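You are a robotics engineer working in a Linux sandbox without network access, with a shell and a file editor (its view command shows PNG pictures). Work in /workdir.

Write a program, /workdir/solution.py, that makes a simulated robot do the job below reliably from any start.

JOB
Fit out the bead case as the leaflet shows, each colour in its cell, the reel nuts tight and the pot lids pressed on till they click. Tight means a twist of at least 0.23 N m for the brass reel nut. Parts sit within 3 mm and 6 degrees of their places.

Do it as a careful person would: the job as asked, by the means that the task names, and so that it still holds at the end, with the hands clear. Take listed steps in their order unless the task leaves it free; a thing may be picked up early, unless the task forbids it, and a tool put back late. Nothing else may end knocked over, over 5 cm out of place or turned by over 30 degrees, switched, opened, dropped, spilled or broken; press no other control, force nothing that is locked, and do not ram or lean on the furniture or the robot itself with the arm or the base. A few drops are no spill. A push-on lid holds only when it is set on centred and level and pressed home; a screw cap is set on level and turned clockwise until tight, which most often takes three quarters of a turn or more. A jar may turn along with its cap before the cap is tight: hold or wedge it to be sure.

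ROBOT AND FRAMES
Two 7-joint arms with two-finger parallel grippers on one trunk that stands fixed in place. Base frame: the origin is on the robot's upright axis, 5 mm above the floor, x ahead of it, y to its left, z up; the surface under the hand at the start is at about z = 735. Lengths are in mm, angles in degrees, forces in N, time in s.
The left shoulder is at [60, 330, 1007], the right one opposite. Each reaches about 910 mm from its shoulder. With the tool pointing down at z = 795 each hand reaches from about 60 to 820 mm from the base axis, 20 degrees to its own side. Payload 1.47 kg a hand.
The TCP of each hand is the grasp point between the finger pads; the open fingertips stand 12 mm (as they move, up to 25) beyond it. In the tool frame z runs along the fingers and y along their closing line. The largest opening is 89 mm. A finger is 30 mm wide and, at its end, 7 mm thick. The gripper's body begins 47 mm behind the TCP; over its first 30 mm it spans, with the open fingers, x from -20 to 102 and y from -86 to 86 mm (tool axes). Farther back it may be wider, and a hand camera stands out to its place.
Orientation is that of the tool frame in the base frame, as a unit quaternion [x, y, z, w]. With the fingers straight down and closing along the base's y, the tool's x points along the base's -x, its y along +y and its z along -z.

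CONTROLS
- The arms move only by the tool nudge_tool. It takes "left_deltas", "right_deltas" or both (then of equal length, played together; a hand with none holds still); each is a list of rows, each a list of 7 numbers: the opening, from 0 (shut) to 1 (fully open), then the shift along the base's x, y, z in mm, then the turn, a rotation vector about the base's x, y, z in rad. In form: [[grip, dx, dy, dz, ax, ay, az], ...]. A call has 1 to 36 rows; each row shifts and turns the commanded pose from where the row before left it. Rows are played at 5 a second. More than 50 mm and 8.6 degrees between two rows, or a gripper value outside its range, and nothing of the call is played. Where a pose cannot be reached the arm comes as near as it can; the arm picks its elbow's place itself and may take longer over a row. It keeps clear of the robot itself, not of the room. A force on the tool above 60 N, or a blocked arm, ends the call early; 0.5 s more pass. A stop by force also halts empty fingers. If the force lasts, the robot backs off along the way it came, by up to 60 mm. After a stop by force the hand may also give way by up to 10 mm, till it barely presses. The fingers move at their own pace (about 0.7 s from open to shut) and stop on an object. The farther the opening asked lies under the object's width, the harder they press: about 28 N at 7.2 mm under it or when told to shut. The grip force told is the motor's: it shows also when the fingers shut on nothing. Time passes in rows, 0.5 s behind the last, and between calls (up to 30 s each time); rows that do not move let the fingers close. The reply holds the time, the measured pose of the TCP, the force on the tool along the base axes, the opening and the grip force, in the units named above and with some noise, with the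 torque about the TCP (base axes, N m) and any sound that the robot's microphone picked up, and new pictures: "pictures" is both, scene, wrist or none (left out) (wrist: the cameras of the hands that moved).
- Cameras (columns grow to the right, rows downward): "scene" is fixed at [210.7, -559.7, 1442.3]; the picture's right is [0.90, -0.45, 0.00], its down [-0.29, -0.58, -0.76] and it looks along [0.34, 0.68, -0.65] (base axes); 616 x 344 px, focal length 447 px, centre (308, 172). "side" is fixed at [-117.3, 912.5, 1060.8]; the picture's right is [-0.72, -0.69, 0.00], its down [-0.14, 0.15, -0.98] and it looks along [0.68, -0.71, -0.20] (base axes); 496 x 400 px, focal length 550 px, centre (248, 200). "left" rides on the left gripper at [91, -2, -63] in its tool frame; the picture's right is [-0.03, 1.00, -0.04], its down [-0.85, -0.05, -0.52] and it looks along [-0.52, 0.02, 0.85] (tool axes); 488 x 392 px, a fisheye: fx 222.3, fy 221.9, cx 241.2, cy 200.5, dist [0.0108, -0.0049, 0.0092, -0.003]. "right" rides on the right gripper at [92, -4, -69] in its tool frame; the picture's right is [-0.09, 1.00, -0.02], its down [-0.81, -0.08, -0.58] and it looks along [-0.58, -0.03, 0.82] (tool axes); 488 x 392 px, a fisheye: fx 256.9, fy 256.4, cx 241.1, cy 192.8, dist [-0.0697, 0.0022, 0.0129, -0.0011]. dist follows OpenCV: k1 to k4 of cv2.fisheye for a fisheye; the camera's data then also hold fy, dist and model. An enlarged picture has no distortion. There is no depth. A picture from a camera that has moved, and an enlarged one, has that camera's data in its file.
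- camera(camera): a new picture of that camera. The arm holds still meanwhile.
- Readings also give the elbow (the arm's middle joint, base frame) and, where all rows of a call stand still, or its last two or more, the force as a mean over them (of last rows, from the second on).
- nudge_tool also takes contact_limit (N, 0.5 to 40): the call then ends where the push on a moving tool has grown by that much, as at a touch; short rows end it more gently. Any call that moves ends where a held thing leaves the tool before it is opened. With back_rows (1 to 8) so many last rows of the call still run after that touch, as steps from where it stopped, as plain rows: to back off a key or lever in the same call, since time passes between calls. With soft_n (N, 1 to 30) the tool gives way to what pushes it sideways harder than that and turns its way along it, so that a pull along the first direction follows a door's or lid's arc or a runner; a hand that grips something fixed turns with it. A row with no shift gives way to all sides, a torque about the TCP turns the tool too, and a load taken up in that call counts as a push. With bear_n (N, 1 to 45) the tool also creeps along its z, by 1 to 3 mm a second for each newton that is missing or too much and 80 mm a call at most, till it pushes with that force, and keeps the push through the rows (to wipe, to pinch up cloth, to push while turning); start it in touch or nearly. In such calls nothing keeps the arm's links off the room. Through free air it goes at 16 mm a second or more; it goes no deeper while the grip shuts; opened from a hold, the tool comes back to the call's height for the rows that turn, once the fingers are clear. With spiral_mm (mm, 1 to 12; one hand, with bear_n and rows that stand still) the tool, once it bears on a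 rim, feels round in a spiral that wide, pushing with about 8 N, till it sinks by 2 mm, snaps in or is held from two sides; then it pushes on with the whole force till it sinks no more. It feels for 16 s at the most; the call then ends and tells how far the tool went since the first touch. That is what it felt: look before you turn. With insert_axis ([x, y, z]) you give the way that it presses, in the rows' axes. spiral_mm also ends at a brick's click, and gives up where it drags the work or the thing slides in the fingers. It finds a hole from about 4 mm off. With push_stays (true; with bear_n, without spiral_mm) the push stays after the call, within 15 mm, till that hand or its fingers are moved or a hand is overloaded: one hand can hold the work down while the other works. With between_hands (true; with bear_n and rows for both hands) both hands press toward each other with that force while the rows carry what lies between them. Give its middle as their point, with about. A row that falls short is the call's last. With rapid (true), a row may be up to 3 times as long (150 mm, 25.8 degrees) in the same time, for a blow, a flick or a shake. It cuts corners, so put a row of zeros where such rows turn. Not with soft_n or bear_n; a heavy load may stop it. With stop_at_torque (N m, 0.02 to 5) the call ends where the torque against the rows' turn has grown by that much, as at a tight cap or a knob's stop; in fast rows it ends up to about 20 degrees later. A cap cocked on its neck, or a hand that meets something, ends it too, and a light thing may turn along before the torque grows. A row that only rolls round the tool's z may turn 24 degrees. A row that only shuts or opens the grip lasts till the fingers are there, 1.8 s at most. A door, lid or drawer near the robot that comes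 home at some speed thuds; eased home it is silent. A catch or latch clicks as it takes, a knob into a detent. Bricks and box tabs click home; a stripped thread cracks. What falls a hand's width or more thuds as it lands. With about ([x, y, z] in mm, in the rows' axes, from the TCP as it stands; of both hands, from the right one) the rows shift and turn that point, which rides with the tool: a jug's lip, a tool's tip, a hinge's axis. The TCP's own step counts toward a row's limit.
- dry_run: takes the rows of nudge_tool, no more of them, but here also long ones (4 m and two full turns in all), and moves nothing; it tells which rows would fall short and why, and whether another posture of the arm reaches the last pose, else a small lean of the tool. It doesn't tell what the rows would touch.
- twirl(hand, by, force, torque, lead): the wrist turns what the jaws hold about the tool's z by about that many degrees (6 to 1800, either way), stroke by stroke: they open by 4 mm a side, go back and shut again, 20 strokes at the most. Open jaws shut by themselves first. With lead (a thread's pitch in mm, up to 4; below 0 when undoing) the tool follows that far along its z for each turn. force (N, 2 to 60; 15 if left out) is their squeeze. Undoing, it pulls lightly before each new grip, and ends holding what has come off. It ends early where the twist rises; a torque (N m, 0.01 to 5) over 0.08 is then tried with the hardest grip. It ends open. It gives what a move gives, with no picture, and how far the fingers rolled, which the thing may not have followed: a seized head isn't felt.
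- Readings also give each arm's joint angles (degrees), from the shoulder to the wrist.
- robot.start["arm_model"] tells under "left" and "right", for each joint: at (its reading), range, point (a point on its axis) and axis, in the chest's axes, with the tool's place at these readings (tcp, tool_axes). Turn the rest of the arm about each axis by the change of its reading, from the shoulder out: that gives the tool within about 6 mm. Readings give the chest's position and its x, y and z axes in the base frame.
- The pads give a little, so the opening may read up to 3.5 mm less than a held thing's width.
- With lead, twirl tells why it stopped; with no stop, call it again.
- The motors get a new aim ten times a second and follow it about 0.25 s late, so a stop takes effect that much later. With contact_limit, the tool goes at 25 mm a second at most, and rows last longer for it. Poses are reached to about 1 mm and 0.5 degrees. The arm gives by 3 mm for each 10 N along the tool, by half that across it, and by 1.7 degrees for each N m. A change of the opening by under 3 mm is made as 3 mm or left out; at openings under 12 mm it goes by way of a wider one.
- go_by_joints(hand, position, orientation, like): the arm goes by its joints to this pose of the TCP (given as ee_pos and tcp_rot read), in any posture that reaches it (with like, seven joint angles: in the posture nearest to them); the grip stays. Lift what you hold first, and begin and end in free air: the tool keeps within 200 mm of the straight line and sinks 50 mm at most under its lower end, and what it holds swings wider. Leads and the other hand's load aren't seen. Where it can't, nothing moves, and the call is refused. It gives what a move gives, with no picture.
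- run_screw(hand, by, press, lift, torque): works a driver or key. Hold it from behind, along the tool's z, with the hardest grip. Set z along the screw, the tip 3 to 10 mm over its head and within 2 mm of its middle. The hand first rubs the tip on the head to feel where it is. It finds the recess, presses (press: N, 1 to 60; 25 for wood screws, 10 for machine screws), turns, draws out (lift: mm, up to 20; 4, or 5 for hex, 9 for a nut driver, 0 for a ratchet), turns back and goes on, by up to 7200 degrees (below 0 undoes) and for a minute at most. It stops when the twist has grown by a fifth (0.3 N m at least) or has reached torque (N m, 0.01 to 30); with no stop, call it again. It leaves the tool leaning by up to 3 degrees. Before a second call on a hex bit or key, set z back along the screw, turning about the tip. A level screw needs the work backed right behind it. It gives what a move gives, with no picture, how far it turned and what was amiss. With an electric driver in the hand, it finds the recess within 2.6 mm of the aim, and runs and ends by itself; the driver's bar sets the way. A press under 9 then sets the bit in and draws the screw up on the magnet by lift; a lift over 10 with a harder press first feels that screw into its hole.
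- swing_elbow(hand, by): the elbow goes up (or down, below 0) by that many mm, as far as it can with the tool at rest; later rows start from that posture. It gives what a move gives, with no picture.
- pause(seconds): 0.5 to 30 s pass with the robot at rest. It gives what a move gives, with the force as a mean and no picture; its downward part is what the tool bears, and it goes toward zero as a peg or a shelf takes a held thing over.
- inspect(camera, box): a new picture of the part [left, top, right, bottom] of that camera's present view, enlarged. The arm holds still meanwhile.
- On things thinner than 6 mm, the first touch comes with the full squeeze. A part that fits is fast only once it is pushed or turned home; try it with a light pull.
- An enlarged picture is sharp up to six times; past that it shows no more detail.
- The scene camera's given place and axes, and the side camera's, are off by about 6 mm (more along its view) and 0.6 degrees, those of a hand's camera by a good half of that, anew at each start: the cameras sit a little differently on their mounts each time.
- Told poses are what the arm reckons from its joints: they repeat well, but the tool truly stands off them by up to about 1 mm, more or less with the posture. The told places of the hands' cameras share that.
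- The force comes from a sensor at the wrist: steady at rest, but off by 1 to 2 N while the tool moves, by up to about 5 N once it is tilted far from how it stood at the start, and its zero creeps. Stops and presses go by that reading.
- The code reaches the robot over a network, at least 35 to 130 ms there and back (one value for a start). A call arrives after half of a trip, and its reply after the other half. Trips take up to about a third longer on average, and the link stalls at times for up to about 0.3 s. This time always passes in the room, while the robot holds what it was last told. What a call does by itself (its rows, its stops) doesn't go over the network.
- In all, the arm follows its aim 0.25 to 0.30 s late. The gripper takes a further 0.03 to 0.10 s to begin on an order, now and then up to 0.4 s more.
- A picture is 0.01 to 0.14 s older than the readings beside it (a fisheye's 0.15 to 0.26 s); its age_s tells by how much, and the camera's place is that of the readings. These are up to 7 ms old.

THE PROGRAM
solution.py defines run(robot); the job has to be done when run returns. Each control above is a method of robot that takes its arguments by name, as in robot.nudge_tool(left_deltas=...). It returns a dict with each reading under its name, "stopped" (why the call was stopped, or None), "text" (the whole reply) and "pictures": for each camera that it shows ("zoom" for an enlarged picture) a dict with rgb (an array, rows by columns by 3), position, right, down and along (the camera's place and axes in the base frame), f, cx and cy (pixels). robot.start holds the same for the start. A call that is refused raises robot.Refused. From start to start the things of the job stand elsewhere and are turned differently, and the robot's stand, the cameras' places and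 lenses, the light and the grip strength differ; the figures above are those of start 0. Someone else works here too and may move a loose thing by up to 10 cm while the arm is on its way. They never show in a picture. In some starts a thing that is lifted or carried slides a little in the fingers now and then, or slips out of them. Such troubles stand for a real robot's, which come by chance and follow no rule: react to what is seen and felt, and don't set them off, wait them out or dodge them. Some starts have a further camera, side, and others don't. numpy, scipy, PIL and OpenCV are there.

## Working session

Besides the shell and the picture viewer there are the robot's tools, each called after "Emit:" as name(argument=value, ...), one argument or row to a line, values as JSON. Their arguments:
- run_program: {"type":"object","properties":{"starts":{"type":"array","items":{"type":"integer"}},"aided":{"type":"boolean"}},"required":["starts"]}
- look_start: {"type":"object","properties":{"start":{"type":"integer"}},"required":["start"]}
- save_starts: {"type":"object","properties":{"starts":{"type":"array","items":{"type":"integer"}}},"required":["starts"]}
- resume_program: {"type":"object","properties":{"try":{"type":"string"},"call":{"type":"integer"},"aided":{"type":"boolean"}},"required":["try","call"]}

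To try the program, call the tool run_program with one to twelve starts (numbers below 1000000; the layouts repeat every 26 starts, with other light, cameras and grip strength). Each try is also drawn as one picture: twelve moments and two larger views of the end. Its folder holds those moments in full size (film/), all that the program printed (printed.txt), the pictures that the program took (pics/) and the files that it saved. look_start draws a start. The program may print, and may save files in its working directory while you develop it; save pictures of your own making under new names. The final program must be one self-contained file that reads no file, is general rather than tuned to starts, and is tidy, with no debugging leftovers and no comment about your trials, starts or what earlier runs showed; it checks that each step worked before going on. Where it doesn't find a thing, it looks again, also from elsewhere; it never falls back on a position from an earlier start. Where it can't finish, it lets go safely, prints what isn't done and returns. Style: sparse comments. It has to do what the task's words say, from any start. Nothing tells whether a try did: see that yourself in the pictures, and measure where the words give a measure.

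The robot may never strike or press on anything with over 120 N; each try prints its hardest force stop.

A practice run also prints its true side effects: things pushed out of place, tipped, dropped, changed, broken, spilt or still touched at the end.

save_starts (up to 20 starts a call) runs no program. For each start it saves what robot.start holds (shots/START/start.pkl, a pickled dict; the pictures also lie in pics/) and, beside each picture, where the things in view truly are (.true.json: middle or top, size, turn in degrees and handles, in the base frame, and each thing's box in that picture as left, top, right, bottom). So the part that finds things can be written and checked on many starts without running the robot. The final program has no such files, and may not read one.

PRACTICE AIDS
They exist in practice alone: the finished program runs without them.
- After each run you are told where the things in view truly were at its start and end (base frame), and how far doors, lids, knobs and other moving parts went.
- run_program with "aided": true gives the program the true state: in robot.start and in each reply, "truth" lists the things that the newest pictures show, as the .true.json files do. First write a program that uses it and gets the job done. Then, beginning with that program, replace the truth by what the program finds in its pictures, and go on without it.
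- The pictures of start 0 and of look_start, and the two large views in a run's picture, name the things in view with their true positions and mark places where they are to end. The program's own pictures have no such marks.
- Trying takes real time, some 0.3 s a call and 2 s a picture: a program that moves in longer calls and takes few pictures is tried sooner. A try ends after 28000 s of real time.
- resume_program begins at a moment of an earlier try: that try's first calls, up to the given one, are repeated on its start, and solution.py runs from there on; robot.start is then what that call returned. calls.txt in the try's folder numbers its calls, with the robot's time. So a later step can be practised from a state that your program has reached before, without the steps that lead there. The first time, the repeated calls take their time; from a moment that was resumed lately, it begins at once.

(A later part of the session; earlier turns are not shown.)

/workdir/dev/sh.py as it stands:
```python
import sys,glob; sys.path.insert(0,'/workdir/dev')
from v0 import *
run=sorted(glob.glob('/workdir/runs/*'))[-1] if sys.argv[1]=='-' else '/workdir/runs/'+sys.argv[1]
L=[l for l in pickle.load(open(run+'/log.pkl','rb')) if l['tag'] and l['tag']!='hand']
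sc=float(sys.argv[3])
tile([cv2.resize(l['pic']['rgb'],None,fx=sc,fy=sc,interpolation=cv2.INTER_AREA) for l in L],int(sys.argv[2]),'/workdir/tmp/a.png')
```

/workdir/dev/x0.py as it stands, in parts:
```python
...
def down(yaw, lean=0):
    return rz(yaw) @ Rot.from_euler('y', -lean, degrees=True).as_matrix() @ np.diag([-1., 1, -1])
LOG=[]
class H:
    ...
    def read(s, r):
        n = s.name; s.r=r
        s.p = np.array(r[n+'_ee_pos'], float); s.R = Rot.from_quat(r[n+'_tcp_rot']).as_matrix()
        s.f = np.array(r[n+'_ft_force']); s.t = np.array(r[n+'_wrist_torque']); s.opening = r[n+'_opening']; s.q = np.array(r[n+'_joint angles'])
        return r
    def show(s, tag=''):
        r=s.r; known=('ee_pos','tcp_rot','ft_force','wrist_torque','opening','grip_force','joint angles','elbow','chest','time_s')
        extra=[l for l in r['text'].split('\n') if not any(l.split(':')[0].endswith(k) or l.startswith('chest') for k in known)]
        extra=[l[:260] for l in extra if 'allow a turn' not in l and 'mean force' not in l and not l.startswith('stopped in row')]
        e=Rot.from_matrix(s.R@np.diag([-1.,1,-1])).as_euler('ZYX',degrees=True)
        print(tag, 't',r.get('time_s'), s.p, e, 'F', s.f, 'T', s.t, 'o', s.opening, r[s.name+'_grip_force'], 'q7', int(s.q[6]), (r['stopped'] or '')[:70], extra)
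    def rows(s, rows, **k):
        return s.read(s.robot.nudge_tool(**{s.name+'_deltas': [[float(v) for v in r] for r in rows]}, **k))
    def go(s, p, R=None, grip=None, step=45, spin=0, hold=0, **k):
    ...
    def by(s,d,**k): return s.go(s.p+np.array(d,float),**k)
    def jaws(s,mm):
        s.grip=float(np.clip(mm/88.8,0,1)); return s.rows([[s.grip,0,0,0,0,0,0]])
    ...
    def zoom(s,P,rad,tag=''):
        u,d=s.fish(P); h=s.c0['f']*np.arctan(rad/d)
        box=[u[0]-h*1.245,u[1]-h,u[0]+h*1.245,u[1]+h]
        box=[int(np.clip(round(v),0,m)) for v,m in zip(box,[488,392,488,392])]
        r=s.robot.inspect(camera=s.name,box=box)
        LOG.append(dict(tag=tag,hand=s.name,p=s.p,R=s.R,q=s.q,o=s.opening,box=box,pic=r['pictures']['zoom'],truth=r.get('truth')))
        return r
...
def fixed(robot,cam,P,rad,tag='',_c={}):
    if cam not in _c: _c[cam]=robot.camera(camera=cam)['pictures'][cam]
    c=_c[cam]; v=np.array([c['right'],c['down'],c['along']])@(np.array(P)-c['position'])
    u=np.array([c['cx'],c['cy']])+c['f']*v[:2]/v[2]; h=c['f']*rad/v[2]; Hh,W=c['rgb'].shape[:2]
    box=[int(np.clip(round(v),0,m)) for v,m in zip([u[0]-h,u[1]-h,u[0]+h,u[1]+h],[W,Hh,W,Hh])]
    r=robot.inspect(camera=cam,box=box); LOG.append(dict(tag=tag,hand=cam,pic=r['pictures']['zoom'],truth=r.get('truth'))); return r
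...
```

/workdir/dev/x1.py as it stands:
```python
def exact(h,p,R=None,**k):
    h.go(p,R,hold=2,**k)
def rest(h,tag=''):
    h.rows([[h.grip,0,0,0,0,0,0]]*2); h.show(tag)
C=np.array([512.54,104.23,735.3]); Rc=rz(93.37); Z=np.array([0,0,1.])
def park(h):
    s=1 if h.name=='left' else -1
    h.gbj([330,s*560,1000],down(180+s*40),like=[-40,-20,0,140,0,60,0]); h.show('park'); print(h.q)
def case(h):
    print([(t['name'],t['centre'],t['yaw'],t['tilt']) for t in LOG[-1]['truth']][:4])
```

View /workdir/tmp/b.png

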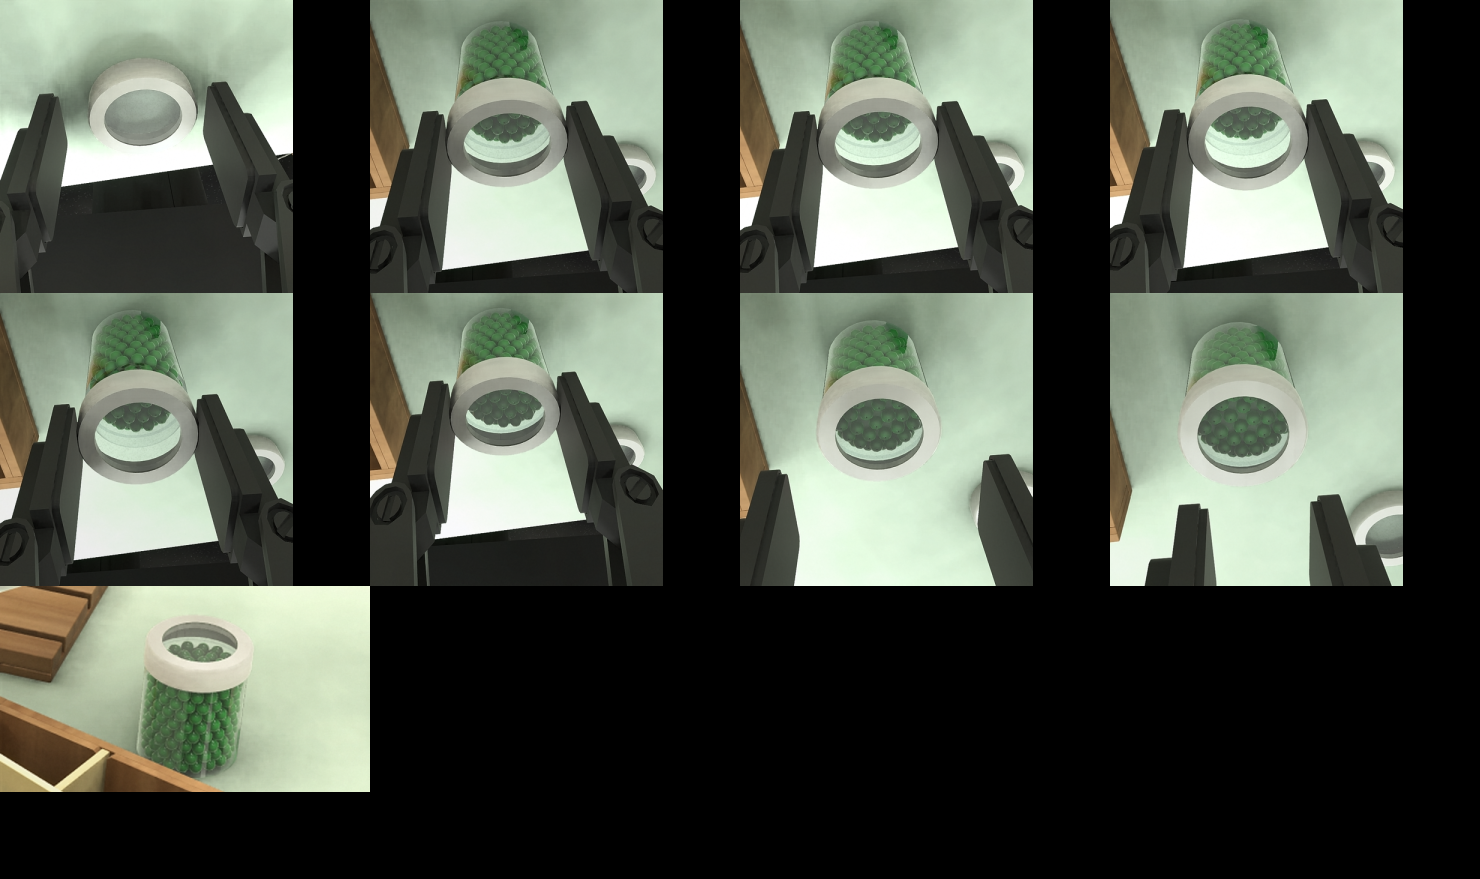

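```bash
cd /workdir; cat > dev/e7.py <<'E'
def main(robot):
    R=H(robot,'right')
    P=np.array([524.3,-77.8,735.3])
    R.jaws(0); R.go(P+150*Z,down(180),hold=3)
    def e(): return Rot.from_matrix(R.R@down(180).T).as_rotvec(degrees=True).round(2)
    for i in range(8):
        R.rows([[0,0,0,-3,0,0,0]]); a=R.p-P; R.rows([[0,0,0,0,0,0,0]]); print('z',a,R.p-P,e())
    for ax in (1,2):
      for sg in (1,-1):
        o=[]
        for i in range(6):
            r=[0.]*7; r[ax]=.3*sg; R.rows([r]); o.append((R.p-P)[:2].round(1).tolist())
        print(ax,sg,o)
    R.jaws(20); R.go(P+(57+25+8)*Z,down(180),hold=2); R.by([0,0,-14],step=1.5,contact_limit=2); R.show('touch')
    still=[[R.grip,0,0,0,0,0,0]]
    R.rows(still*8,bear_n=15,push_stays=True); R.show('bear15'); rest(R); R.by([0,0,15]); R.show('up')
    R.go(P+(57+25+4)*Z,down(180),hold=2); R.by([0,0,-14],step=1.5,contact_limit=2); R.show('touch')
    R.rows(still*8,bear_n=15,soft_n=1,push_stays=True); R.show('bear15 soft'); rest(R); R.by([0,0,15]); R.show('up')
    R.go(P+(57+25+4)*Z,down(180),hold=2); R.by([0,0,-14],step=1.5,contact_limit=2); R.show('touch')
    R.rows(still*8,bear_n=30); R.show('bear30'); rest(R)
    R.rows(still*8,bear_n=44); R.show('bear44'); rest(R)
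    R.by([0,0,60],hold=2); R.zoom(P+50*Z,40,'lid'); fixed(robot,'scene',P+35*Z,45,'lid'); print(LOG[-1]['truth'])
E
cat dev/x0.py dev/x1.py dev/e7.py > solution.py
```

```text
(no output)
```

Emit:
resume_program(
  try="009_start26",
  call=140,
  aided=true,
)

```text
start 26: the program ran to its end; ended at 269 s after 64 calls; force stops 0; side effects: none; picture: runs/010_start26/film.png
truly, at the start (base frame, mm): oak bead case middle [513.0, 104.0, 762.0], turned 93.0 degrees; long divider middle [662.0, 92.0, 755.0], turned -56.0 degrees; short divider middle [644.0, -83.0, 755.0], turned -160.0 degrees; short divider middle [658.0, -121.0, 755.0], turned -160.0 degrees; short divider middle [672.0, -160.0, 755.0], turned -160.0 degrees; orange bead pot middle [438.0, 343.0, 762.0], turned -26.0 degrees; green bead pot middle [520.0, -80.0, 762.0], turned 6.0 degrees; yellow bead pot middle [409.0, 526.0, 762.0], turned 175.0 degrees; blue bead pot middle [537.0, 514.0, 762.0], turned -178.0 degrees; purple bead pot middle [706.0, 487.0, 762.0], turned -169.0 degrees; red bead pot middle [655.0, 261.0, 762.0], turned -27.0 degrees; pink cord reel middle [438.0, -78.0, 752.0], turned 13.0 degrees; teal cord reel middle [585.0, 356.0, 752.0], turned -131.0 degrees; white pot lid middle [652.0, 389.0, 741.0], turned 96.0 degrees; white pot lid middle [338.0, 338.0, 741.0], turned -37.0 degrees; white pot lid middle [516.0, 432.0, 741.0], turned 85.0 degrees
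truly, at the end (base frame, mm): oak bead case middle [513.0, 104.0, 762.0], turned 94.0 degrees; long divider middle [514.0, 104.0, 757.0], turned -86.0 degrees; short divider middle [510.0, 160.0, 757.0], turned -177.0 degrees; short divider middle [514.0, 104.0, 774.0], turned -176.0 degrees; short divider middle [517.0, 48.0, 775.0], turned -176.0 degrees; orange bead pot middle [438.0, 343.0, 762.0], turned -26.0 degrees; green bead pot middle [527.0, -77.0, 762.0], turned 6.0 degrees; yellow bead pot middle [409.0, 526.0, 762.0], turned 175.0 degrees; blue bead pot middle [537.0, 514.0, 762.0], turned -178.0 degrees; purple bead pot middle [706.0, 487.0, 762.0], turned -169.0 degrees; red bead pot middle [655.0, 261.0, 762.0], turned -27.0 degrees; pink cord reel middle [536.0, 191.0, 759.0], turned 19.0 degrees; teal cord reel middle [585.0, 356.0, 752.0], turned -131.0 degrees; white pot lid middle [652.0, 389.0, 741.0], turned 96.0 degrees; white pot lid middle [338.0, 338.0, 741.0], turned -37.0 degrees; white pot lid middle [516.0, 432.0, 741.0], turned 85.0 degrees
  0.69    0.  ] F [-10.8  -5.5  44.2] T [-0.38  0.51 -0.02] o 18.3 5.6 q7 33  []
 t 268.1 [529.7 -73.9 816.2] [-179.89    0.69    0.  ] F [-10.4  -5.4  43.9] T [-0.36  0.5  -0.01] o 18.3 5.7 q7 33  []
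[{'name': 'oak bead case', 'centre': [513.0, 104.0, 762.0], 'size': [240.0, 127.0, 54.0], 'yaw': 94.0, 'tilt': 0, 'foot_top_z': [735.0, 789.0]}, {'name': 'long divider', 'centre': [514.0, 104.0, 757.0], 'size': [229.0, 4.0, 29.0], 'yaw': -86.0, 'tilt': 0, 'foot_top_z': [742.0, 771.0]}, {'name': 'short divider', 'centre': [510.0, 160.0, 757.0], 'size': [116.0, 4.0, 29.0], 'yaw': -177.0, 'tilt': 0, 'foot_top_z': [742.0, 771.0]}, {'name': 'short divider', 'centre': [514.0, 104.0, 774.0], 'size': [116.0, 4.0, 29.0], 'yaw': -176.0, 'tilt': 12, 'foot_top_z': [748.0, 800.0]}, {'name': 'short divider', 'centre': [517.0, 48.0, 775.0], 'size': [116.0, 4.0, 29.0], 'yaw': -176.0, 'tilt': 10, 'foot_top_z': [751.0, 799.0]}, {'name': 'orange bead pot', 'centre': [438.0, 343.0, 762.0], 'size': [44.0, 44.0, 53.0], 'yaw': -26.0, 'tilt': 0, 'foot_top_z': [735.0, 788.0]}, {'name': 'green bead pot', 'centre': [527.0, -77.0, 762.0], 'size': [44.0, 44.0, 53.0], 'yaw': 6.0, 'tilt': 0, 'foot_top_z': [735.0, 788.0]}, {'name': 'yellow bead pot', 'centre': [409.0, 526.0, 762.0], 'size': [44.0, 44.0, 53.0], 'yaw': 175.0, 'tilt': 0, 'foot_top_z': [735.0, 788.0]}, {'name': 'blue bead pot', 'centre': [537.0, 514.0, 762.0], 'size': [44.0, 44.0, 53.0], 'yaw': -178.0, 'tilt': 0, 'foot_top_z': [735.0, 788.0]}, {'name': 'purple bead pot', 'centre': [706.0, 487.0, 762.0], 'size': [44.0, 44.0, 53.0], 'yaw': -169.0, 'tilt': 0, 'foot_top_z': [735.0, 788.0]}, {'name': 'red bead pot', 'centre': [655.0, 261.0, 762.0], 'size': [44.0, 44.0, 53.0], 'yaw': -27.0, 'tilt': 0, 'foot_top_z': [735.0, 788.0]}, {'name': 'pink cord reel', 'centre': [536.0, 191.0, 759.0], 'size': [44.0, 44.0, 33.0], 'yaw': 19.0, 'tilt': 0, 'foot_top_z': [742.0, 775.0]}, {'name': 'teal cord reel', 'centre': [585.0, 356.0, 752.0], 'size': [44.0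, 44.0, 33.0], 'yaw': -131.0, 'tilt': 0, 'foot_top_z': [735.0, 769.0]}, {'name': 'white pot lid', 'centre': [652.0, 389.0, 741.0], 'size': [46.0, 46.0, 11.0], 'yaw': 96.0, 'tilt': 0, 'foot_top_z': [735.0, 746.0]}, {'name': 'white pot lid', 'centre': [338.0, 338.0, 741.0], 'size': [46.0, 46.0, 11.0], 'yaw': -37.0, 'tilt': 0, 'foot_top_z': [735.0, 746.0]}, {'name': 'white pot lid', 'centre': [516.0, 432.0, 741.0], 'size': [46.0, 46.0, 11.0], 'yaw': 85.0, 'tilt': 0, 'foot_top_z': [735.0, 746.0]}]
```

```bash
cd /workdir; tail -2 runs/009*/calls.txt; head -16 runs/010*/printed.txt | cut -c1-250
```

```text
139 210.0 s camera
140 210.1 s inspect
z [ -0.2   0.2 147.5] [ -0.2   0.2 147.5] [ 0.11 -0.23  0.23]
z [  0.1   0.5 144.5] [  0.    0.5 144.5] [ 0.11 -0.23  0.23]
z [ -0.3  -0.1 141.3] [ -0.4  -0.2 141.3] [ 0.11 -0.23  0.23]
z [ -0.2  -0.1 138.1] [ -0.2  -0.1 138.4] [ 0.11 -0.23  0.23]
z [ -0.3  -0.1 135. ] [ -0.2  -0.1 135.3] [ 0.11 -0.23  0.23]
z [  0.   -0.1 132.1] [  0.   -0.1 132.3] [ 0.11 -0.23  0.23]
z [ -0.1   0.1 129.1] [  0.    0.1 129.4] [ 0.11 -0.23  0.23]
z [  0.2   0.  126.1] [  0.2   0.  126.2] [ 0.11 -0.23  0.23]
1 1 [[0.2, 0.0], [0.2, 0.0], [0.2, 0.0], [1.8, 0.1], [1.6, 0.1], [1.7, 0.1]]
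1 -1 [[1.7, 0.1], [1.7, 0.1], [1.7, 0.1], [0.0, 0.2], [0.2, 0.2], [0.1, 0.1]]
2 1 [[0.1, 0.1], [0.1, 0.1], [-0.7, 1.0], [-0.6, 1.0], [0.3, 1.7], [0.2, 1.5]]
2 -1 [[0.2, 1.6], [0.2, 1.6], [-0.6, 0.8], [-0.5, 0.9], [0.2, 0.1], [0.1, 0.1]]
touch t 247.8 [524.3 -77.7 817.7] [179.66  -0.46  -0.23] F [0.  0.  0.9] T [-0.02 -0.01 -0.01] o 20.1 0.0 q7 33 stopped in row 8 (right hand): the force on the tool changed by as muc []
bear15 t 249.9 [526.2 -76.6 817.2] [179.66  -0.12  -0.23] F [-4.1 -1.2 15.4] T [-0.15  0.06 -0.01] o 20.5 0.7 q7 33  ['right_still pressing with: 15']
 t 250.9 [526.3 -76.6 817.2] [179.66  -0.12  -0.34] F [-3.8 -1.1 15.1] T [-0.16  0.08 -0.01] o 20.5 0.8 q7 33  []
up t 251.7 [524.  -78.2 823.2] [179.66  -0.12  -0.34] F [-0.1  0.2  0. ] T [-0.05 -0.01  0.  ] o 20.1 0.1 q7 32  []
```

```bash
cd /workdir; tail -n +17 runs/010*/printed.txt | cut -c1-250; python3 dev/sh.py - 4 0.8
```

```text
touch t 254.4 [524.6 -77.4 817.8] [-179.77   -0.12    0.34] F [-0.3  0.1  0.7] T [-0.03 -0.05  0.  ] o 20.1 0.0 q7 33 stopped in row 5 (right hand): the force on the tool changed by as muc []
bear15 soft t 256.6 [525.9 -76.1 817.4] [-179.77    0.46    0.23] F [-0.6 -0.3 14.9] T [-0.02  0.04  0.01] o 20.5 0.7 q7 33  ['right_still pressing with: 15']
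 t 257.5 [525.9 -76.1 817.4] [-179.77    0.46    0.23] F [-0.5 -0.2 14.9] T [-0.03  0.06  0.01] o 20.5 0.7 q7 33  []
up t 258.3 [522.4 -78.4 821.7] [-179.77   -0.23    0.11] F [-0.3  0.5  0. ] T [-0.07 -0.03  0.  ] o 20.1 0.0 q7 32  []
touch t 261.1 [524.8 -77.5 818. ] [179.77  -0.23   0.12] F [0.  0.4 0.8] T [-0.05 -0.02  0.  ] o 20.1 0.1 q7 33 stopped in row 5 (right hand): the force on the tool changed by as muc []
bear30 t 264.0 [528.8 -74.7 816.7] [180.     0.8   -0.23] F [-4.2 -2.1 27.6] T [-0.11  0.3  -0.04] o 19.2 5.8 q7 33  []
 t 264.9 [528.9 -74.7 816.9] [180.     0.69  -0.23] F [-3.9 -1.5 27.6] T [-0.13  0.25 -0.01] o 17.1 2.4 q7 33  []
bear44 t 267.1 [529.5 -74.  816.2] [-179.89    0.69    0.  ] F [-10.8  -5.5  44.2] T [-0.38  0.51 -0.02] o 18.3 5.6 q7 33  []
 t 268.1 [529.7 -73.9 816.2] [-179.89    0.69    0.  ] F [-10.4  -5.4  43.9] T [-0.36  0.5  -0.01] o 18.3 5.7 q7 33  []
[{'name': 'oak bead case', 'centre': [513.0, 104.0, 762.0], 'size': [240.0, 127.0, 54.0], 'yaw': 94.0, 'tilt': 0, 'foot_top_z': [735.0, 789.0]}, {'name': 'long divider', 'centre': [514.0, 104.0, 757.0], 'size': [229.0, 4.0, 29.0], 'yaw': -86.0, 'tilt
```

View /workdir/tmp/a.png

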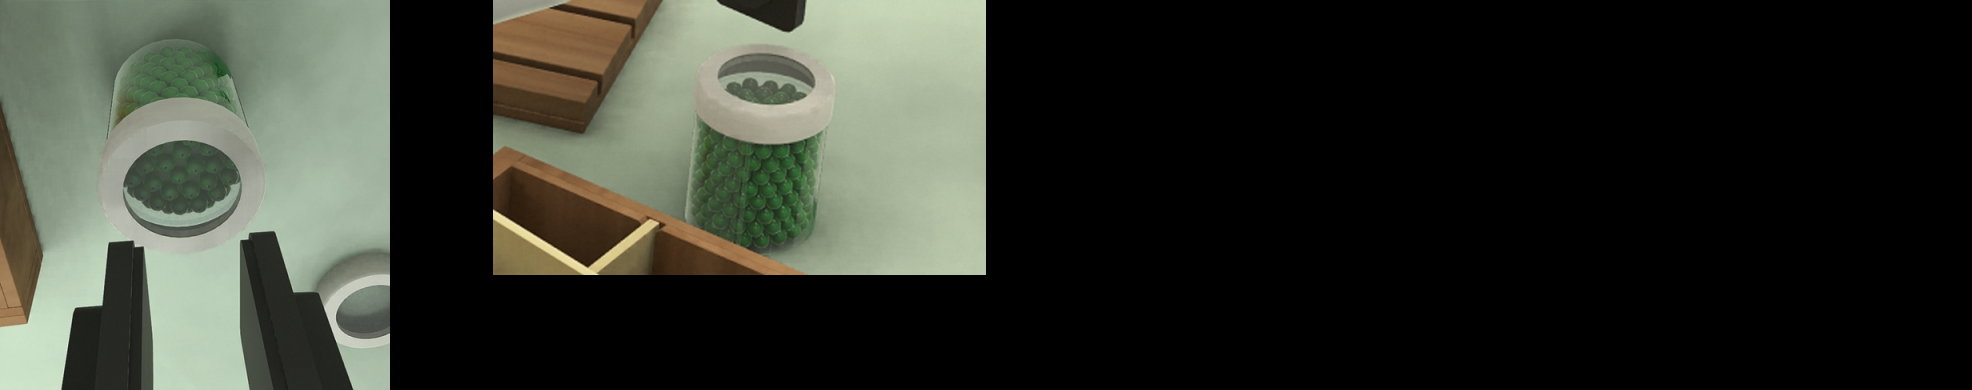

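```bash
cd /workdir; sed -n 84,100p runs/009*/calls.txt | tr '\n' ';'; cat > dev/e8.py <<'E'
def main(robot):
    R=H(robot,'right')
    P=np.array([519.9,-79.6,735.3]); T=P+[0,0,27.4+53+8]
    R.go(T+20*Z,down(180),hold=2); R.go(T,down(180),hold=2)
    def e(): return np.r_[R.p-T,Rot.from_matrix(R.R@down(180).T).as_rotvec(degrees=True)].round(2)
    for d,n in (([2,-2,3,.015,.015,.015],1),([3,-3,3,.02,-.02,.02],2),([0,0,20,0,0,0],2)):
        d=np.array(d,float); print(d,n)
        for c in ([0,0,0],[0,0,0],[0,0,0],[.3,0,0],[.3,0,0],[0,.3,0],[0,.3,0],[-.6,-.6,0]):
            R.rows([[0,*(d+np.r_[c,0,0,0])],[0]*7]+[[0,*(-d/n)]]*n+[[0]*7]); print('  ',c,e())
    R.by([0,0,-30],step=1.5,contact_limit=3); R.show('down'); print(R.r['text'].split('chest axes')[1])
    for i in range(4):
        R.rows([[0,-.3,-.15,-2,0,0,0]]); R.show('press')
E
cat dev/x0.py dev/x1.py dev/e8.py > solution.py
```

```text
84 145.1 s nudge_tool;85 146.1 s nudge_tool;86 148.9 s nudge_tool;87 150.9 s nudge_tool;88 150.9 s camera;89 150.9 s inspect;90 152.4 s nudge_tool;91 154.4 s nudge_tool;92 156.4 s nudge_tool;93 157.6 s nudge_tool;94 158.6 s nudge_tool;95 159.5 s nudge_tool;96 160.5 s nudge_tool;97 160.5 s inspect;98 162.1 s nudge_tool;99 163.2 s nudge_tool;100 164.4 s nudge_tool;
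```

Emit:
resume_program(
  try="009_start26",
  call=91,
)

```text
start 26: the program ran to its end; ended at 200 s after 31 calls; force stops 0; side effects: case lid3 is still touched; picture: runs/011_start26/film.png
truly, at the start (base frame, mm): oak bead case middle [513.0, 104.0, 762.0], turned 93.0 degrees; long divider middle [662.0, 92.0, 755.0], turned -56.0 degrees; short divider middle [644.0, -83.0, 755.0], turned -160.0 degrees; short divider middle [658.0, -121.0, 755.0], turned -160.0 degrees; short divider middle [672.0, -160.0, 755.0], turned -160.0 degrees; orange bead pot middle [438.0, 343.0, 762.0], turned -26.0 degrees; green bead pot middle [520.0, -80.0, 762.0], turned 6.0 degrees; yellow bead pot middle [409.0, 526.0, 762.0], turned 175.0 degrees; blue bead pot middle [537.0, 514.0, 762.0], turned -178.0 degrees; purple bead pot middle [706.0, 487.0, 762.0], turned -169.0 degrees; red bead pot middle [655.0, 261.0, 762.0], turned -27.0 degrees; pink cord reel middle [438.0, -78.0, 752.0], turned 13.0 degrees; teal cord reel middle [585.0, 356.0, 752.0], turned -131.0 degrees; white pot lid middle [652.0, 389.0, 741.0], turned 96.0 degrees; white pot lid middle [338.0, 338.0, 741.0], turned -37.0 degrees; white pot lid middle [516.0, 432.0, 741.0], turned 85.0 degrees
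truly, at the end (base frame, mm): oak bead case middle [513.0, 104.0, 762.0], turned 94.0 degrees; long divider middle [514.0, 104.0, 757.0], turned -86.0 degrees; short divider middle [510.0, 160.0, 757.0], turned -177.0 degrees; short divider middle [514.0, 104.0, 774.0], turned -176.0 degrees; short divider middle [517.0, 48.0, 775.0], turned -176.0 degrees; orange bead pot middle [438.0, 343.0, 762.0], turned -26.0 degrees; green bead pot middle [521.0, -79.0, 762.0], turned 6.0 degrees; yellow bead pot middle [409.0, 526.0, 762.0], turned 175.0 degrees; blue bead pot middle [537.0, 514.0, 762.0], turned -178.0 degrees; purple bead pot middle [706.0, 487.0, 762.0], turned -169.0 degrees; red bead pot middle [655.0, 261.0, 762.0], turned -27.0 degrees; pink cord reel middle [536.0, 191.0, 759.0], turned 19.0 degrees; teal cord reel middle [585.0, 356.0, 752.0], turned -131.0 degrees; white pot lid middle [652.0, 389.0, 741.0], turned 96.0 degrees; white pot lid middle [338.0, 338.0, 741.0], turned -37.0 degrees; white pot lid middle [516.0, 432.0, 741.0], turned 85.0 degrees
[ 2.   -2.    3.    0.01  0.01  0.01] 1
   [0, 0, 0] [-0.1   0.5   0.4   0.34  0.23  0.  ]
   [0, 0, 0] [ 0.5   0.3   0.1   0.46  0.34 -0.11]
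   [0, 0, 0] [ 0.1   0.5   0.2   0.11  0.23 -0.23]
   [0.3, 0, 0] [ 0.8   0.5   0.3   0.23  0.34 -0.23]
   [0.3, 0, 0] [0.2  0.   0.5  0.23 0.23 0.23]
   [0, 0.3, 0] [ 0.4   0.8   0.6   0.11  0.11 -0.11]
   [0, 0.3, 0] [ 0.4   0.4   0.7   0.    0.11 -0.11]
   [-0.6, -0.6, 0] [ 0.2   0.6   0.6   0.23  0.34 -0.11]
[ 3.   -3.    3.    0.02 -0.02  0.02] 2
   [0, 0, 0] [-0.2   0.1  -0.1   0.23  0.34 -0.23]
   [0, 0, 0] [ 0.3   0.2  -0.1   0.46 -0.    0.11]
   [0, 0, 0] [0.1  0.3  0.3  0.46 0.23 0.11]
   [0.3, 0, 0] [0.4  0.1  0.3  0.34 0.23 0.  ]
   [0.3, 0, 0] [ 0.8   0.1   0.5   0.57 -0.    0.23]
   [0, 0.3, 0] [ 0.8   0.7   0.3   0.23  0.23 -0.23]
   [0, 0.3, 0] [0.7  0.4  0.1  0.34 0.23 0.11]
   [-0.6, -0.6, 0] [ 0.3   0.4   0.7   0.57 -0.    0.11]
[ 0.  0. 20.  0.  0.  0.] 2
   [0, 0, 0] [-0.4   0.    0.1   0.57 -0.    0.11]
   [0, 0, 0] [-0.7   0.1   0.3   0.57 -0.    0.11]
   [0, 0, 0] [-0.1   0.4   0.4   0.57 -0.    0.11]
   [0.3, 0, 0] [ 0.4   0.1   0.1   0.57 -0.    0.11]
   [0.3, 0, 0] [ 0.    0.1  -0.1   0.57 -0.    0.11]
   [0, 0.3, 0] [ 0.2   0.4   0.2   0.57 -0.    0.11]
   [0, 0.3, 0] [ 0.2   0.6   0.4   0.57 -0.    0.11]
   [-0.6, -0.6, 0] [-0.2  -0.3   0.    0.57 -0.    0.11]
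down t 196.8 [519.8 -79.4 809.3] [-179.88   -0.11   -0.57] F [0.1 0.1 0.3] T [-0.01  0.02  0.  ] o 45.6 28.3 q7 33 stopped in row 12 (right hand): the force on the tool changed by as mu []
: [[1.0, 0.0, 0.0], [0.0, 1.0, 0.0], [0.0, 0.0, 1.0]]
stopped in row 12 (right hand): the force on the tool changed by as much as was asked; the commanded pose now lies on the row's line, as far along as the tool got
press t 197.6 [520.2 -79.1 809.2] [180.     0.11  -0.46] F [-0.5  0.1  3.5] T [-0.09  0.    0.  ] o 45.6 27.8 q7 33  []
press t 198.4 [520.4 -79.1 808.9] [-179.89    0.12   -0.46] F [-1.5 -0.2  7. ] T [-0.15  0.04 -0.01] o 45.6 28.0 q7 33  []
press t 199.2 [520.5 -79.  808.8] [180.     0.23  -0.46] F [-2.3 -1.6 10.5] T [-0.2   0.05 -0.01] o 45.6 27.7 q7 33  []
press t 199.9 [520.6 -78.9 808.7] [180.     0.46  -0.46] F [-2.5 -1.9 13.2] T [-0.13  0.07 -0.01] o 45.6 27.8 q7 33  []
```

```bash
cd /workdir; head -28 runs/011*/printed.txt | cut -c1-250
```

```text
[ 2.   -2.    3.    0.01  0.01  0.01] 1
   [0, 0, 0] [-0.1   0.5   0.4   0.34  0.23  0.  ]
   [0, 0, 0] [ 0.5   0.3   0.1   0.46  0.34 -0.11]
   [0, 0, 0] [ 0.1   0.5   0.2   0.11  0.23 -0.23]
   [0.3, 0, 0] [ 0.8   0.5   0.3   0.23  0.34 -0.23]
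   [0.3, 0, 0] [0.2  0.   0.5  0.23 0.23 0.23]
   [0, 0.3, 0] [ 0.4   0.8   0.6   0.11  0.11 -0.11]
   [0, 0.3, 0] [ 0.4   0.4   0.7   0.    0.11 -0.11]
   [-0.6, -0.6, 0] [ 0.2   0.6   0.6   0.23  0.34 -0.11]
[ 3.   -3.    3.    0.02 -0.02  0.02] 2
   [0, 0, 0] [-0.2   0.1  -0.1   0.23  0.34 -0.23]
   [0, 0, 0] [ 0.3   0.2  -0.1   0.46 -0.    0.11]
   [0, 0, 0] [0.1  0.3  0.3  0.46 0.23 0.11]
   [0.3, 0, 0] [0.4  0.1  0.3  0.34 0.23 0.  ]
   [0.3, 0, 0] [ 0.8   0.1   0.5   0.57 -0.    0.23]
   [0, 0.3, 0] [ 0.8   0.7   0.3   0.23  0.23 -0.23]
   [0, 0.3, 0] [0.7  0.4  0.1  0.34 0.23 0.11]
   [-0.6, -0.6, 0] [ 0.3   0.4   0.7   0.57 -0.    0.11]
[ 0.  0. 20.  0.  0.  0.] 2
   [0, 0, 0] [-0.4   0.    0.1   0.57 -0.    0.11]
   [0, 0, 0] [-0.7   0.1   0.3   0.57 -0.    0.11]
   [0, 0, 0] [-0.1   0.4   0.4   0.57 -0.    0.11]
   [0.3, 0, 0] [ 0.4   0.1   0.1   0.57 -0.    0.11]
   [0.3, 0, 0] [ 0.    0.1  -0.1   0.57 -0.    0.11]
   [0, 0.3, 0] [ 0.2   0.4   0.2   0.57 -0.    0.11]
   [0, 0.3, 0] [ 0.2   0.6   0.4   0.57 -0.    0.11]
   [-0.6, -0.6, 0] [-0.2  -0.3   0.    0.57 -0.    0.11]
down t 196.8 [519.8 -79.4 809.3] [-179.88   -0.11   -0.57] F [0.1 0.1 0.3] T [-0.01  0.02  0.  ] o 45.6 28.3 q7 33 stopped in row 12 (right hand): the force on the tool changed by as mu []
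```

```bash
cd /workdir; tail -1 runs/011*/calls.txt; cat > dev/e9.py <<'E'
def main(robot):
    R=H(robot,'right')
    P=np.array([520.6,-78.9,735.3])
    def pot(): print([(t['name'],t['centre'],t['foot_top_z'],t['tilt']) for t in LOG[-1]['truth'] if 'green' in t['name'] or 'lid' in t['name']])
    fixed(robot,'scene',P+45*Z,30,'lid')
    R.by([1.2,.6,8]); R.by([0,0,12],step=3,hold=2); R.show('pull'); fixed(robot,'scene',P+45*Z,30,'lid'); pot()
    R.by([0,0,-30],step=1.5,contact_limit=3); R.show('down')
    R.jaws(58); R.by([0,0,25]); R.jaws(0); R.go(np.r_[R.p[:2],822],down(180),hold=1);R.by([0,0,-14],step=1.5,contact_limit=2); R.show('touch')
    for i in range(8):
        R.rows([[0,-1,-.5,-3.5,0,0,0]]); R.show('press')
    R.by([8,4,28]); R.by([0,0,10]); R.jaws(58); R.go(np.r_[R.p[:2],809],down(180),step=10,hold=1); fixed(robot,'scene',P+45*Z,30,'lid'); fixed(robot,'side',P+45*Z,30,'lid');R.zoom(P+45*Z,30,'lid'); R.jaws(0)
    R.by([0,0,12],step=3,hold=2); R.show('pull'); fixed(robot,'scene',P+45*Z,30,'lid'); pot()
E
cat dev/x0.py dev/x1.py dev/e9.py > solution.py
```

```text
122 199.9 s nudge_tool
```

Emit:
resume_program(
  try="011_start26",
  call=122,
  aided=true,
)

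```text
start 26: the program ran to its end; ended at 224 s after 31 calls; force stops 0; side effects: case lid3 is still touched; picture: runs/012_start26/film.png
truly, at the start (base frame, mm): oak bead case middle [513.0, 104.0, 762.0], turned 93.0 degrees; long divider middle [662.0, 92.0, 755.0], turned -56.0 degrees; short divider middle [644.0, -83.0, 755.0], turned -160.0 degrees; short divider middle [658.0, -121.0, 755.0], turned -160.0 degrees; short divider middle [672.0, -160.0, 755.0], turned -160.0 degrees; orange bead pot middle [438.0, 343.0, 762.0], turned -26.0 degrees; green bead pot middle [520.0, -80.0, 762.0], turned 6.0 degrees; yellow bead pot middle [409.0, 526.0, 762.0], turned 175.0 degrees; blue bead pot middle [537.0, 514.0, 762.0], turned -178.0 degrees; purple bead pot middle [706.0, 487.0, 762.0], turned -169.0 degrees; red bead pot middle [655.0, 261.0, 762.0], turned -27.0 degrees; pink cord reel middle [438.0, -78.0, 752.0], turned 13.0 degrees; teal cord reel middle [585.0, 356.0, 752.0], turned -131.0 degrees; white pot lid middle [652.0, 389.0, 741.0], turned 96.0 degrees; white pot lid middle [338.0, 338.0, 741.0], turned -37.0 degrees; white pot lid middle [516.0, 432.0, 741.0], turned 85.0 degrees
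truly, at the end (base frame, mm): oak bead case middle [513.0, 104.0, 762.0], turned 94.0 degrees; long divider middle [514.0, 104.0, 757.0], turned -86.0 degrees; short divider middle [510.0, 160.0, 757.0], turned -177.0 degrees; short divider middle [514.0, 104.0, 774.0], turned -176.0 degrees; short divider middle [517.0, 48.0, 775.0], turned -176.0 degrees; orange bead pot middle [438.0, 343.0, 762.0], turned -26.0 degrees; green bead pot middle [521.0, -79.0, 774.0], turned 6.0 degrees; yellow bead pot middle [409.0, 526.0, 762.0], turned 175.0 degrees; blue bead pot middle [537.0, 514.0, 762.0], turned -178.0 degrees; purple bead pot middle [706.0, 487.0, 762.0], turned -169.0 degrees; red bead pot middle [655.0, 261.0, 762.0], turned -27.0 degrees; pink cord reel middle [536.0, 191.0, 759.0], turned 19.0 degrees; teal cord reel middle [585.0, 356.0, 752.0], turned -131.0 degrees; white pot lid middle [652.0, 389.0, 741.0], turned 96.0 degrees; white pot lid middle [338.0, 338.0, 741.0], turned -37.0 degrees; white pot lid middle [516.0, 432.0, 741.0], turned 85.0 degrees
pull t 202.6 [519.9 -79.2 821.1] [-179.89    0.     -0.46] F [-0.1  0.1  0.2] T [-0.03 -0.01 -0.01] o 45.6 28.0 q7 33  []
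[('green bead pot', [521.0, -79.0, 762.0], [735.0, 788.0], 0), ('white pot lid', [652.0, 389.0, 741.0], [735.0, 746.0], 0), ('white pot lid', [338.0, 338.0, 741.0], [735.0, 746.0], 0), ('white pot lid', [516.0, 432.0, 741.0], [735.0, 746.0], 0)]
down t 205.2 [520.3 -79.3 809. ] [-179.89    0.     -0.46] F [-0.2  0.2  1. ] T [-0.03 -0.04  0.01] o 45.6 27.7 q7 33 stopped in row 10 (right hand): the force on the tool changed by as mu []
touch t 210.7 [519.7 -79.1 816.6] [180.    -0.11   0.23] F [-0.2  0.2  0.9] T [-0.04 -0.02  0.  ] o 0.0 21.8 q7 34 stopped in row 5 (right hand): the force on the tool changed by as muc []
press t 211.5 [519.8 -79.1 816.5] [-180.      0.11    0.11] F [-0.6  0.2  5. ] T [-0.04  0.02  0.01] o 0.0 22.3 q7 34  []
press t 212.2 [519.9 -78.9 816.3] [-180.      0.23    0.11] F [-1.7 -1.5 11.3] T [-0.07  0.08  0.01] o 0.0 21.9 q7 34  []
press t 213.0 [520.  -78.8 816.2] [180.     0.46   0.  ] F [-2.8 -1.6 16.1] T [-0.1   0.12  0.  ] o 0.0 21.9 q7 34  []
press t 213.8 [519.9 -78.9 816.1] [180.     0.57  -0.23] F [-2.2 -0.9 19.9] T [-0.06  0.15  0.  ] o 0.0 22.3 q7 34  []
press t 214.6 [519.9 -79.  816. ] [180.     0.8   -0.23] F [-3.6 -1.6 26.5] T [-0.06  0.21  0.  ] o 0.0 22.8 q7 34  []
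press t 215.3 [519.8 -78.9 815.8] [180.     1.03  -0.34] F [-3.8 -2.3 31.1] T [-0.11  0.16  0.  ] o 0.0 21.9 q7 34  []
press t 216.1 [519.4 -79.  815.1] [180.     0.92  -0.34] F [-4.7 -3.1 36.1] T [-0.1   0.33 -0.01] o 0.0 21.8 q7 34  ['heard: snap']
press t 216.9 [519.4 -79.  815.1] [180.     1.03  -0.46] F [-5.3 -3.2 40.8] T [-0.07  0.43 -0.01] o 0.0 21.8 q7 34  []
pull t 224.4 [520.2 -78.8 821.3] [180.     0.23  -0.11] F [-0.2  0.1 -0.6] T [-0.02 -0.03 -0.01] o 45.6 28.1 q7 33  []
[('green bead pot', [521.0, -79.0, 774.0], [748.0, 800.0], 0), ('white pot lid', [652.0, 389.0, 741.0], [735.0, 746.0], 0), ('white pot lid', [338.0, 338.0, 741.0], [735.0, 746.0], 0), ('white pot lid', [516.0, 432.0, 741.0], [735.0, 746.0], 0)]
```

```bash
cd /workdir; python3 dev/sh.py - 3 0.8
```

```text
(no output)
```

View /workdir/tmp/a.png

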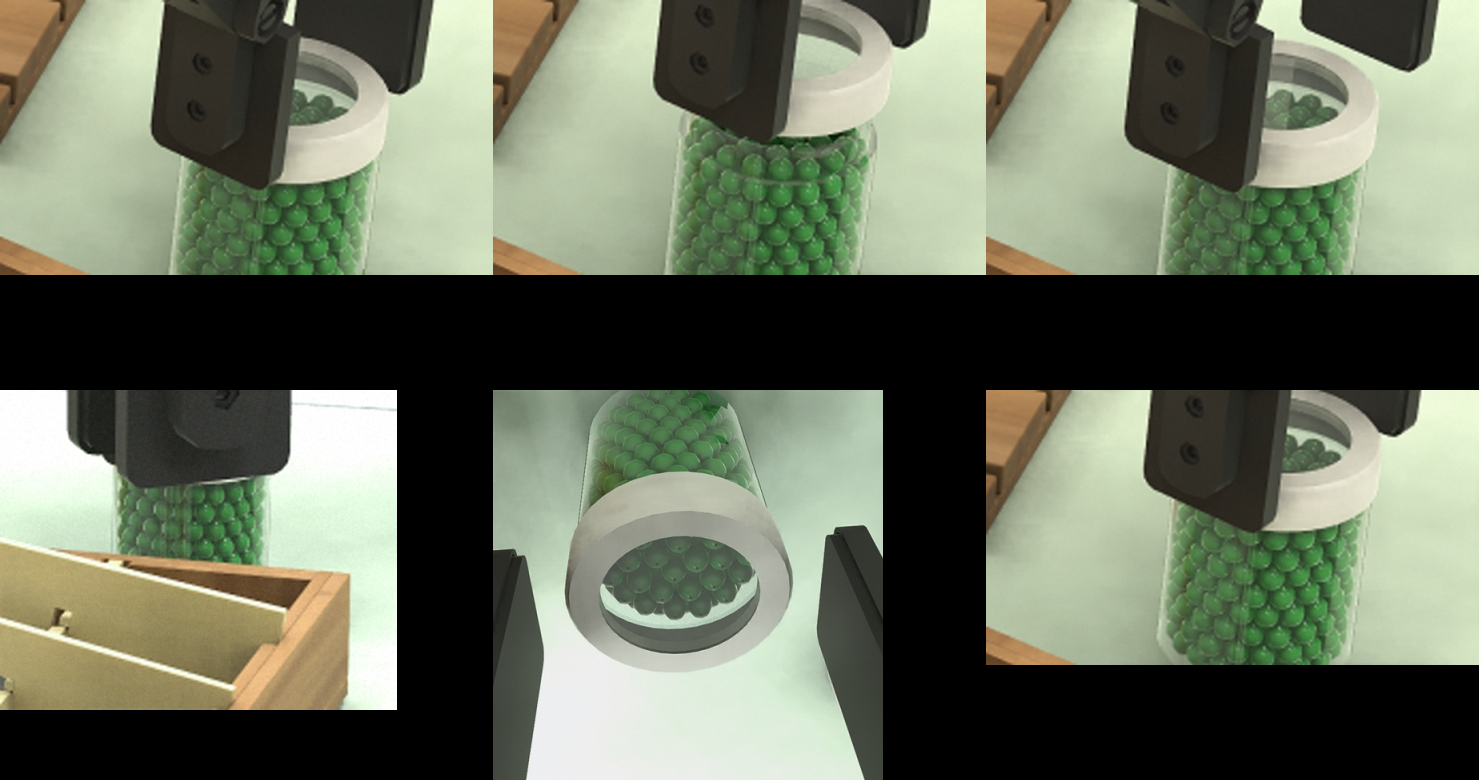

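```bash
cd /workdir; cat > dev/e10.py <<'E'
def main(robot):
    R=H(robot,'right')
    T=np.array([536.9,190.4,789.2])
    R.go(T+40*Z,down(180),hold=2); R.go(T+31*Z,down(180),step=5,hold=2); R.show('above')
    R.by([0,0,-20],step=1,contact_limit=2); R.show('down'); R.zoom(R.p-25*Z,25,'nut')
    R.rows([[0,-.6,-.6,-2,0,0,0]]); R.show('push')
    for i in range(4):
        R.rows([[0,0,0,-.1,0,0,-np.radians(10)]]*3); R.show('turn')
    R.zoom(R.p-25*Z,25,'nut')
    R.rows([[0,1.2,1.2,4,0,0,0]]); R.show('pull')
    R.rows([[0,-.6,-.6,-2,0,0,0]]); R.show('back')
    for i in range(3):
        R.read(robot.twirl(hand='right',by=360,lead=1.0,force=20,torque=0.3)); R.show('twirl'); R.zoom(T,35,'nut'); case(R)
E
cat dev/x0.py dev/x1.py dev/e10.py > solution.py
```

```text
(no output)
```

Emit:
resume_program(
  try="008_start26",
  call=74,
  aided=true,
)

```text
start 26: the program ran to its end; ended at 222 s after 19 calls; force stops 0; side effects: none; picture: runs/013_start26/film.png
truly, at the start (base frame, mm): oak bead case middle [513.0, 104.0, 762.0], turned 93.0 degrees; long divider middle [662.0, 92.0, 755.0], turned -56.0 degrees; short divider middle [644.0, -83.0, 755.0], turned -160.0 degrees; short divider middle [658.0, -121.0, 755.0], turned -160.0 degrees; short divider middle [672.0, -160.0, 755.0], turned -160.0 degrees; orange bead pot middle [438.0, 343.0, 762.0], turned -26.0 degrees; green bead pot middle [520.0, -80.0, 762.0], turned 6.0 degrees; yellow bead pot middle [409.0, 526.0, 762.0], turned 175.0 degrees; blue bead pot middle [537.0, 514.0, 762.0], turned -178.0 degrees; purple bead pot middle [706.0, 487.0, 762.0], turned -169.0 degrees; red bead pot middle [655.0, 261.0, 762.0], turned -27.0 degrees; pink cord reel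 middle [438.0, -78.0, 752.0], turned 13.0 degrees; teal cord reel middle [585.0, 356.0, 752.0], turned -131.0 degrees; white pot lid middle [652.0, 389.0, 741.0], turned 96.0 degrees; white pot lid middle [338.0, 338.0, 741.0], turned -37.0 degrees; white pot lid middle [516.0, 432.0, 741.0], turned 85.0 degrees
truly, at the end (base frame, mm): oak bead case middle [513.0, 105.0, 762.0], turned 94.0 degrees; long divider middle [513.0, 105.0, 757.0], turned -87.0 degrees; short divider middle [510.0, 161.0, 757.0], turned -177.0 degrees; short divider middle [514.0, 105.0, 774.0], turned -176.0 degrees; short divider middle [517.0, 48.0, 775.0], turned -176.0 degrees; orange bead pot middle [438.0, 343.0, 762.0], turned -26.0 degrees; green bead pot middle [520.0, -80.0, 762.0], turned 6.0 degrees; yellow bead pot middle [409.0, 526.0, 762.0], turned 175.0 degrees; blue bead pot middle [537.0, 514.0, 762.0], turned -178.0 degrees; purple bead pot middle [706.0, 487.0, 762.0], turned -169.0 degrees; red bead pot middle [655.0, 261.0, 762.0], turned -27.0 degrees; pink cord reel middle [536.0, 192.0, 759.0], turned 19.0 degrees; teal cord reel middle [585.0, 356.0, 752.0], turned -131.0 degrees; white pot lid middle [652.0, 389.0, 741.0], turned 96.0 degrees; white pot lid middle [338.0, 338.0, 741.0], turned -37.0 degrees; white pot lid middle [516.0, 432.0, 741.0], turned 85.0 degrees
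above t 121.2 [537.9 190.3 820.9] [-179.89    0.      0.  ] F [-0.3  0.  -0.3] T [ 0.   -0.04  0.  ] o 22.3 28.1 q7 53  []
down t 124.5 [537.1 190.7 810.9] [-179.89   -0.      0.11] F [0.3 0.5 0.6] T [-0.02  0.01  0.01] o 22.3 28.2 q7 53 stopped in row 13 (right hand): the force on the tool changed by as mu []
push t 125.3 [537.1 190.7 810.9] [-179.89   -0.      0.11] F [-0.5 -0.7  3.5] T [-0.06  0.05  0.02] o 22.3 28.3 q7 53  []
turn t 126.5 [537.1 190.7 810.8] [149.87  -0.08   0.14] F [-0.8 -0.8  3.2] T [-0.02  0.04  0.03] o 22.3 27.8 q7 82  []
turn t 127.8 [537.1 190.6 810.7] [119.74  -0.2    0.12] F [-1.5 -1.   3.6] T [-0.03  0.05  0.03] o 22.3 27.4 q7 110  []
turn t 128.9 [537.  190.6 810.6] [90.   -0.24  0.08] F [-2.  -1.8  4.8] T [-0.01  0.06  0.03] o 22.3 28.1 q7 138  []
turn t 130.1 [536.9 190.6 810.5] [59.84 -0.31  0.08] F [-1.6 -1.5  4.7] T [-0.06  0.01  0.03] o 22.3 27.6 q7 166  []
pull t 130.9 [537.1 190.7 810.6] [59.84 -0.06  0.1 ] F [-1.4 -1.1 -0.5] T [-0.03 -0.03 -0.01] o 22.3 27.9 q7 166  []
back t 131.8 [537.9 191.  810.6] [59.84 -0.31  0.08] F [0.4 0.1 1.6] T [-0.01 -0.05 -0.01] o 22.3 28.3 q7 166  []
twirl t 166.8 [537.8 191.8 810.7] [-120.41   -0.14   -0.21] F [-0.2 -0.2  0. ] T [ 0.02 -0.03  0.  ] o 34.4 0.0 q7 -6  ['fingers rolled: 360.0', 'strokes: 4']
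[('oak bead case', [514.0, 105.0, 762.0], 93.0, 0), ('long divider', [514.0, 105.0, 757.0], -87.0, 0), ('short divider', [511.0, 161.0, 757.0], -177.0, 0), ('short divider', [514.0, 105.0, 774.0], -177.0, 12)]
twirl t 194.8 [537.  191.2 809.5] [-120.25   -0.34   -0.33] F [-0.2  0.1  0.4] T [-0.02 -0.03  0.  ] o 34.4 0.0 q7 -7  ['fingers rolled: 360.0', 'strokes: 4']
[('oak bead case', [514.0, 105.0, 762.0], 93.0, 0), ('long divider', [514.0, 105.0, 757.0], -87.0, 0), ('short divider', [511.0, 161.0, 757.0], -177.0, 0), ('short divider', [514.0, 105.0, 774.0], -177.0, 12)]
twirl t 222.2 [536.9 191.6 808.2] [-120.92   -0.46   -0.13] F [0.  0.2 0.2] T [-0.04  0.   -0.01] o 34.4 0.1 q7 -7  ['fingers rolled: 360.0', 'strokes: 4']
[('oak bead case', [513.0, 105.0, 762.0], 94.0, 0), ('long divider', [513.0, 105.0, 757.0], -87.0, 0), ('short divider', [510.0, 161.0, 757.0], -177.0, 0), ('short divider', [514.0, 105.0, 774.0], -176.0, 12)]
```

```bash
cd /workdir; head -7 runs/013*/printed.txt | cut -c1-200; python3 dev/sh.py - 5 0.6
```

```text
above t 121.2 [537.9 190.3 820.9] [-179.89    0.      0.  ] F [-0.3  0.  -0.3] T [ 0.   -0.04  0.  ] o 22.3 28.1 q7 53  []
down t 124.5 [537.1 190.7 810.9] [-179.89   -0.      0.11] F [0.3 0.5 0.6] T [-0.02  0.01  0.01] o 22.3 28.2 q7 53 stopped in row 13 (right hand): the force on the tool changed by as mu []
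push t 125.3 [537.1 190.7 810.9] [-179.89   -0.      0.11] F [-0.5 -0.7  3.5] T [-0.06  0.05  0.02] o 22.3 28.3 q7 53  []
turn t 126.5 [537.1 190.7 810.8] [149.87  -0.08   0.14] F [-0.8 -0.8  3.2] T [-0.02  0.04  0.03] o 22.3 27.8 q7 82  []
turn t 127.8 [537.1 190.6 810.7] [119.74  -0.2    0.12] F [-1.5 -1.   3.6] T [-0.03  0.05  0.03] o 22.3 27.4 q7 110  []
turn t 128.9 [537.  190.6 810.6] [90.   -0.24  0.08] F [-2.  -1.8  4.8] T [-0.01  0.06  0.03] o 22.3 28.1 q7 138  []
turn t 130.1 [536.9 190.6 810.5] [59.84 -0.31  0.08] F [-1.6 -1.5  4.7] T [-0.06  0.01  0.03] o 22.3 27.6 q7 166  []
```

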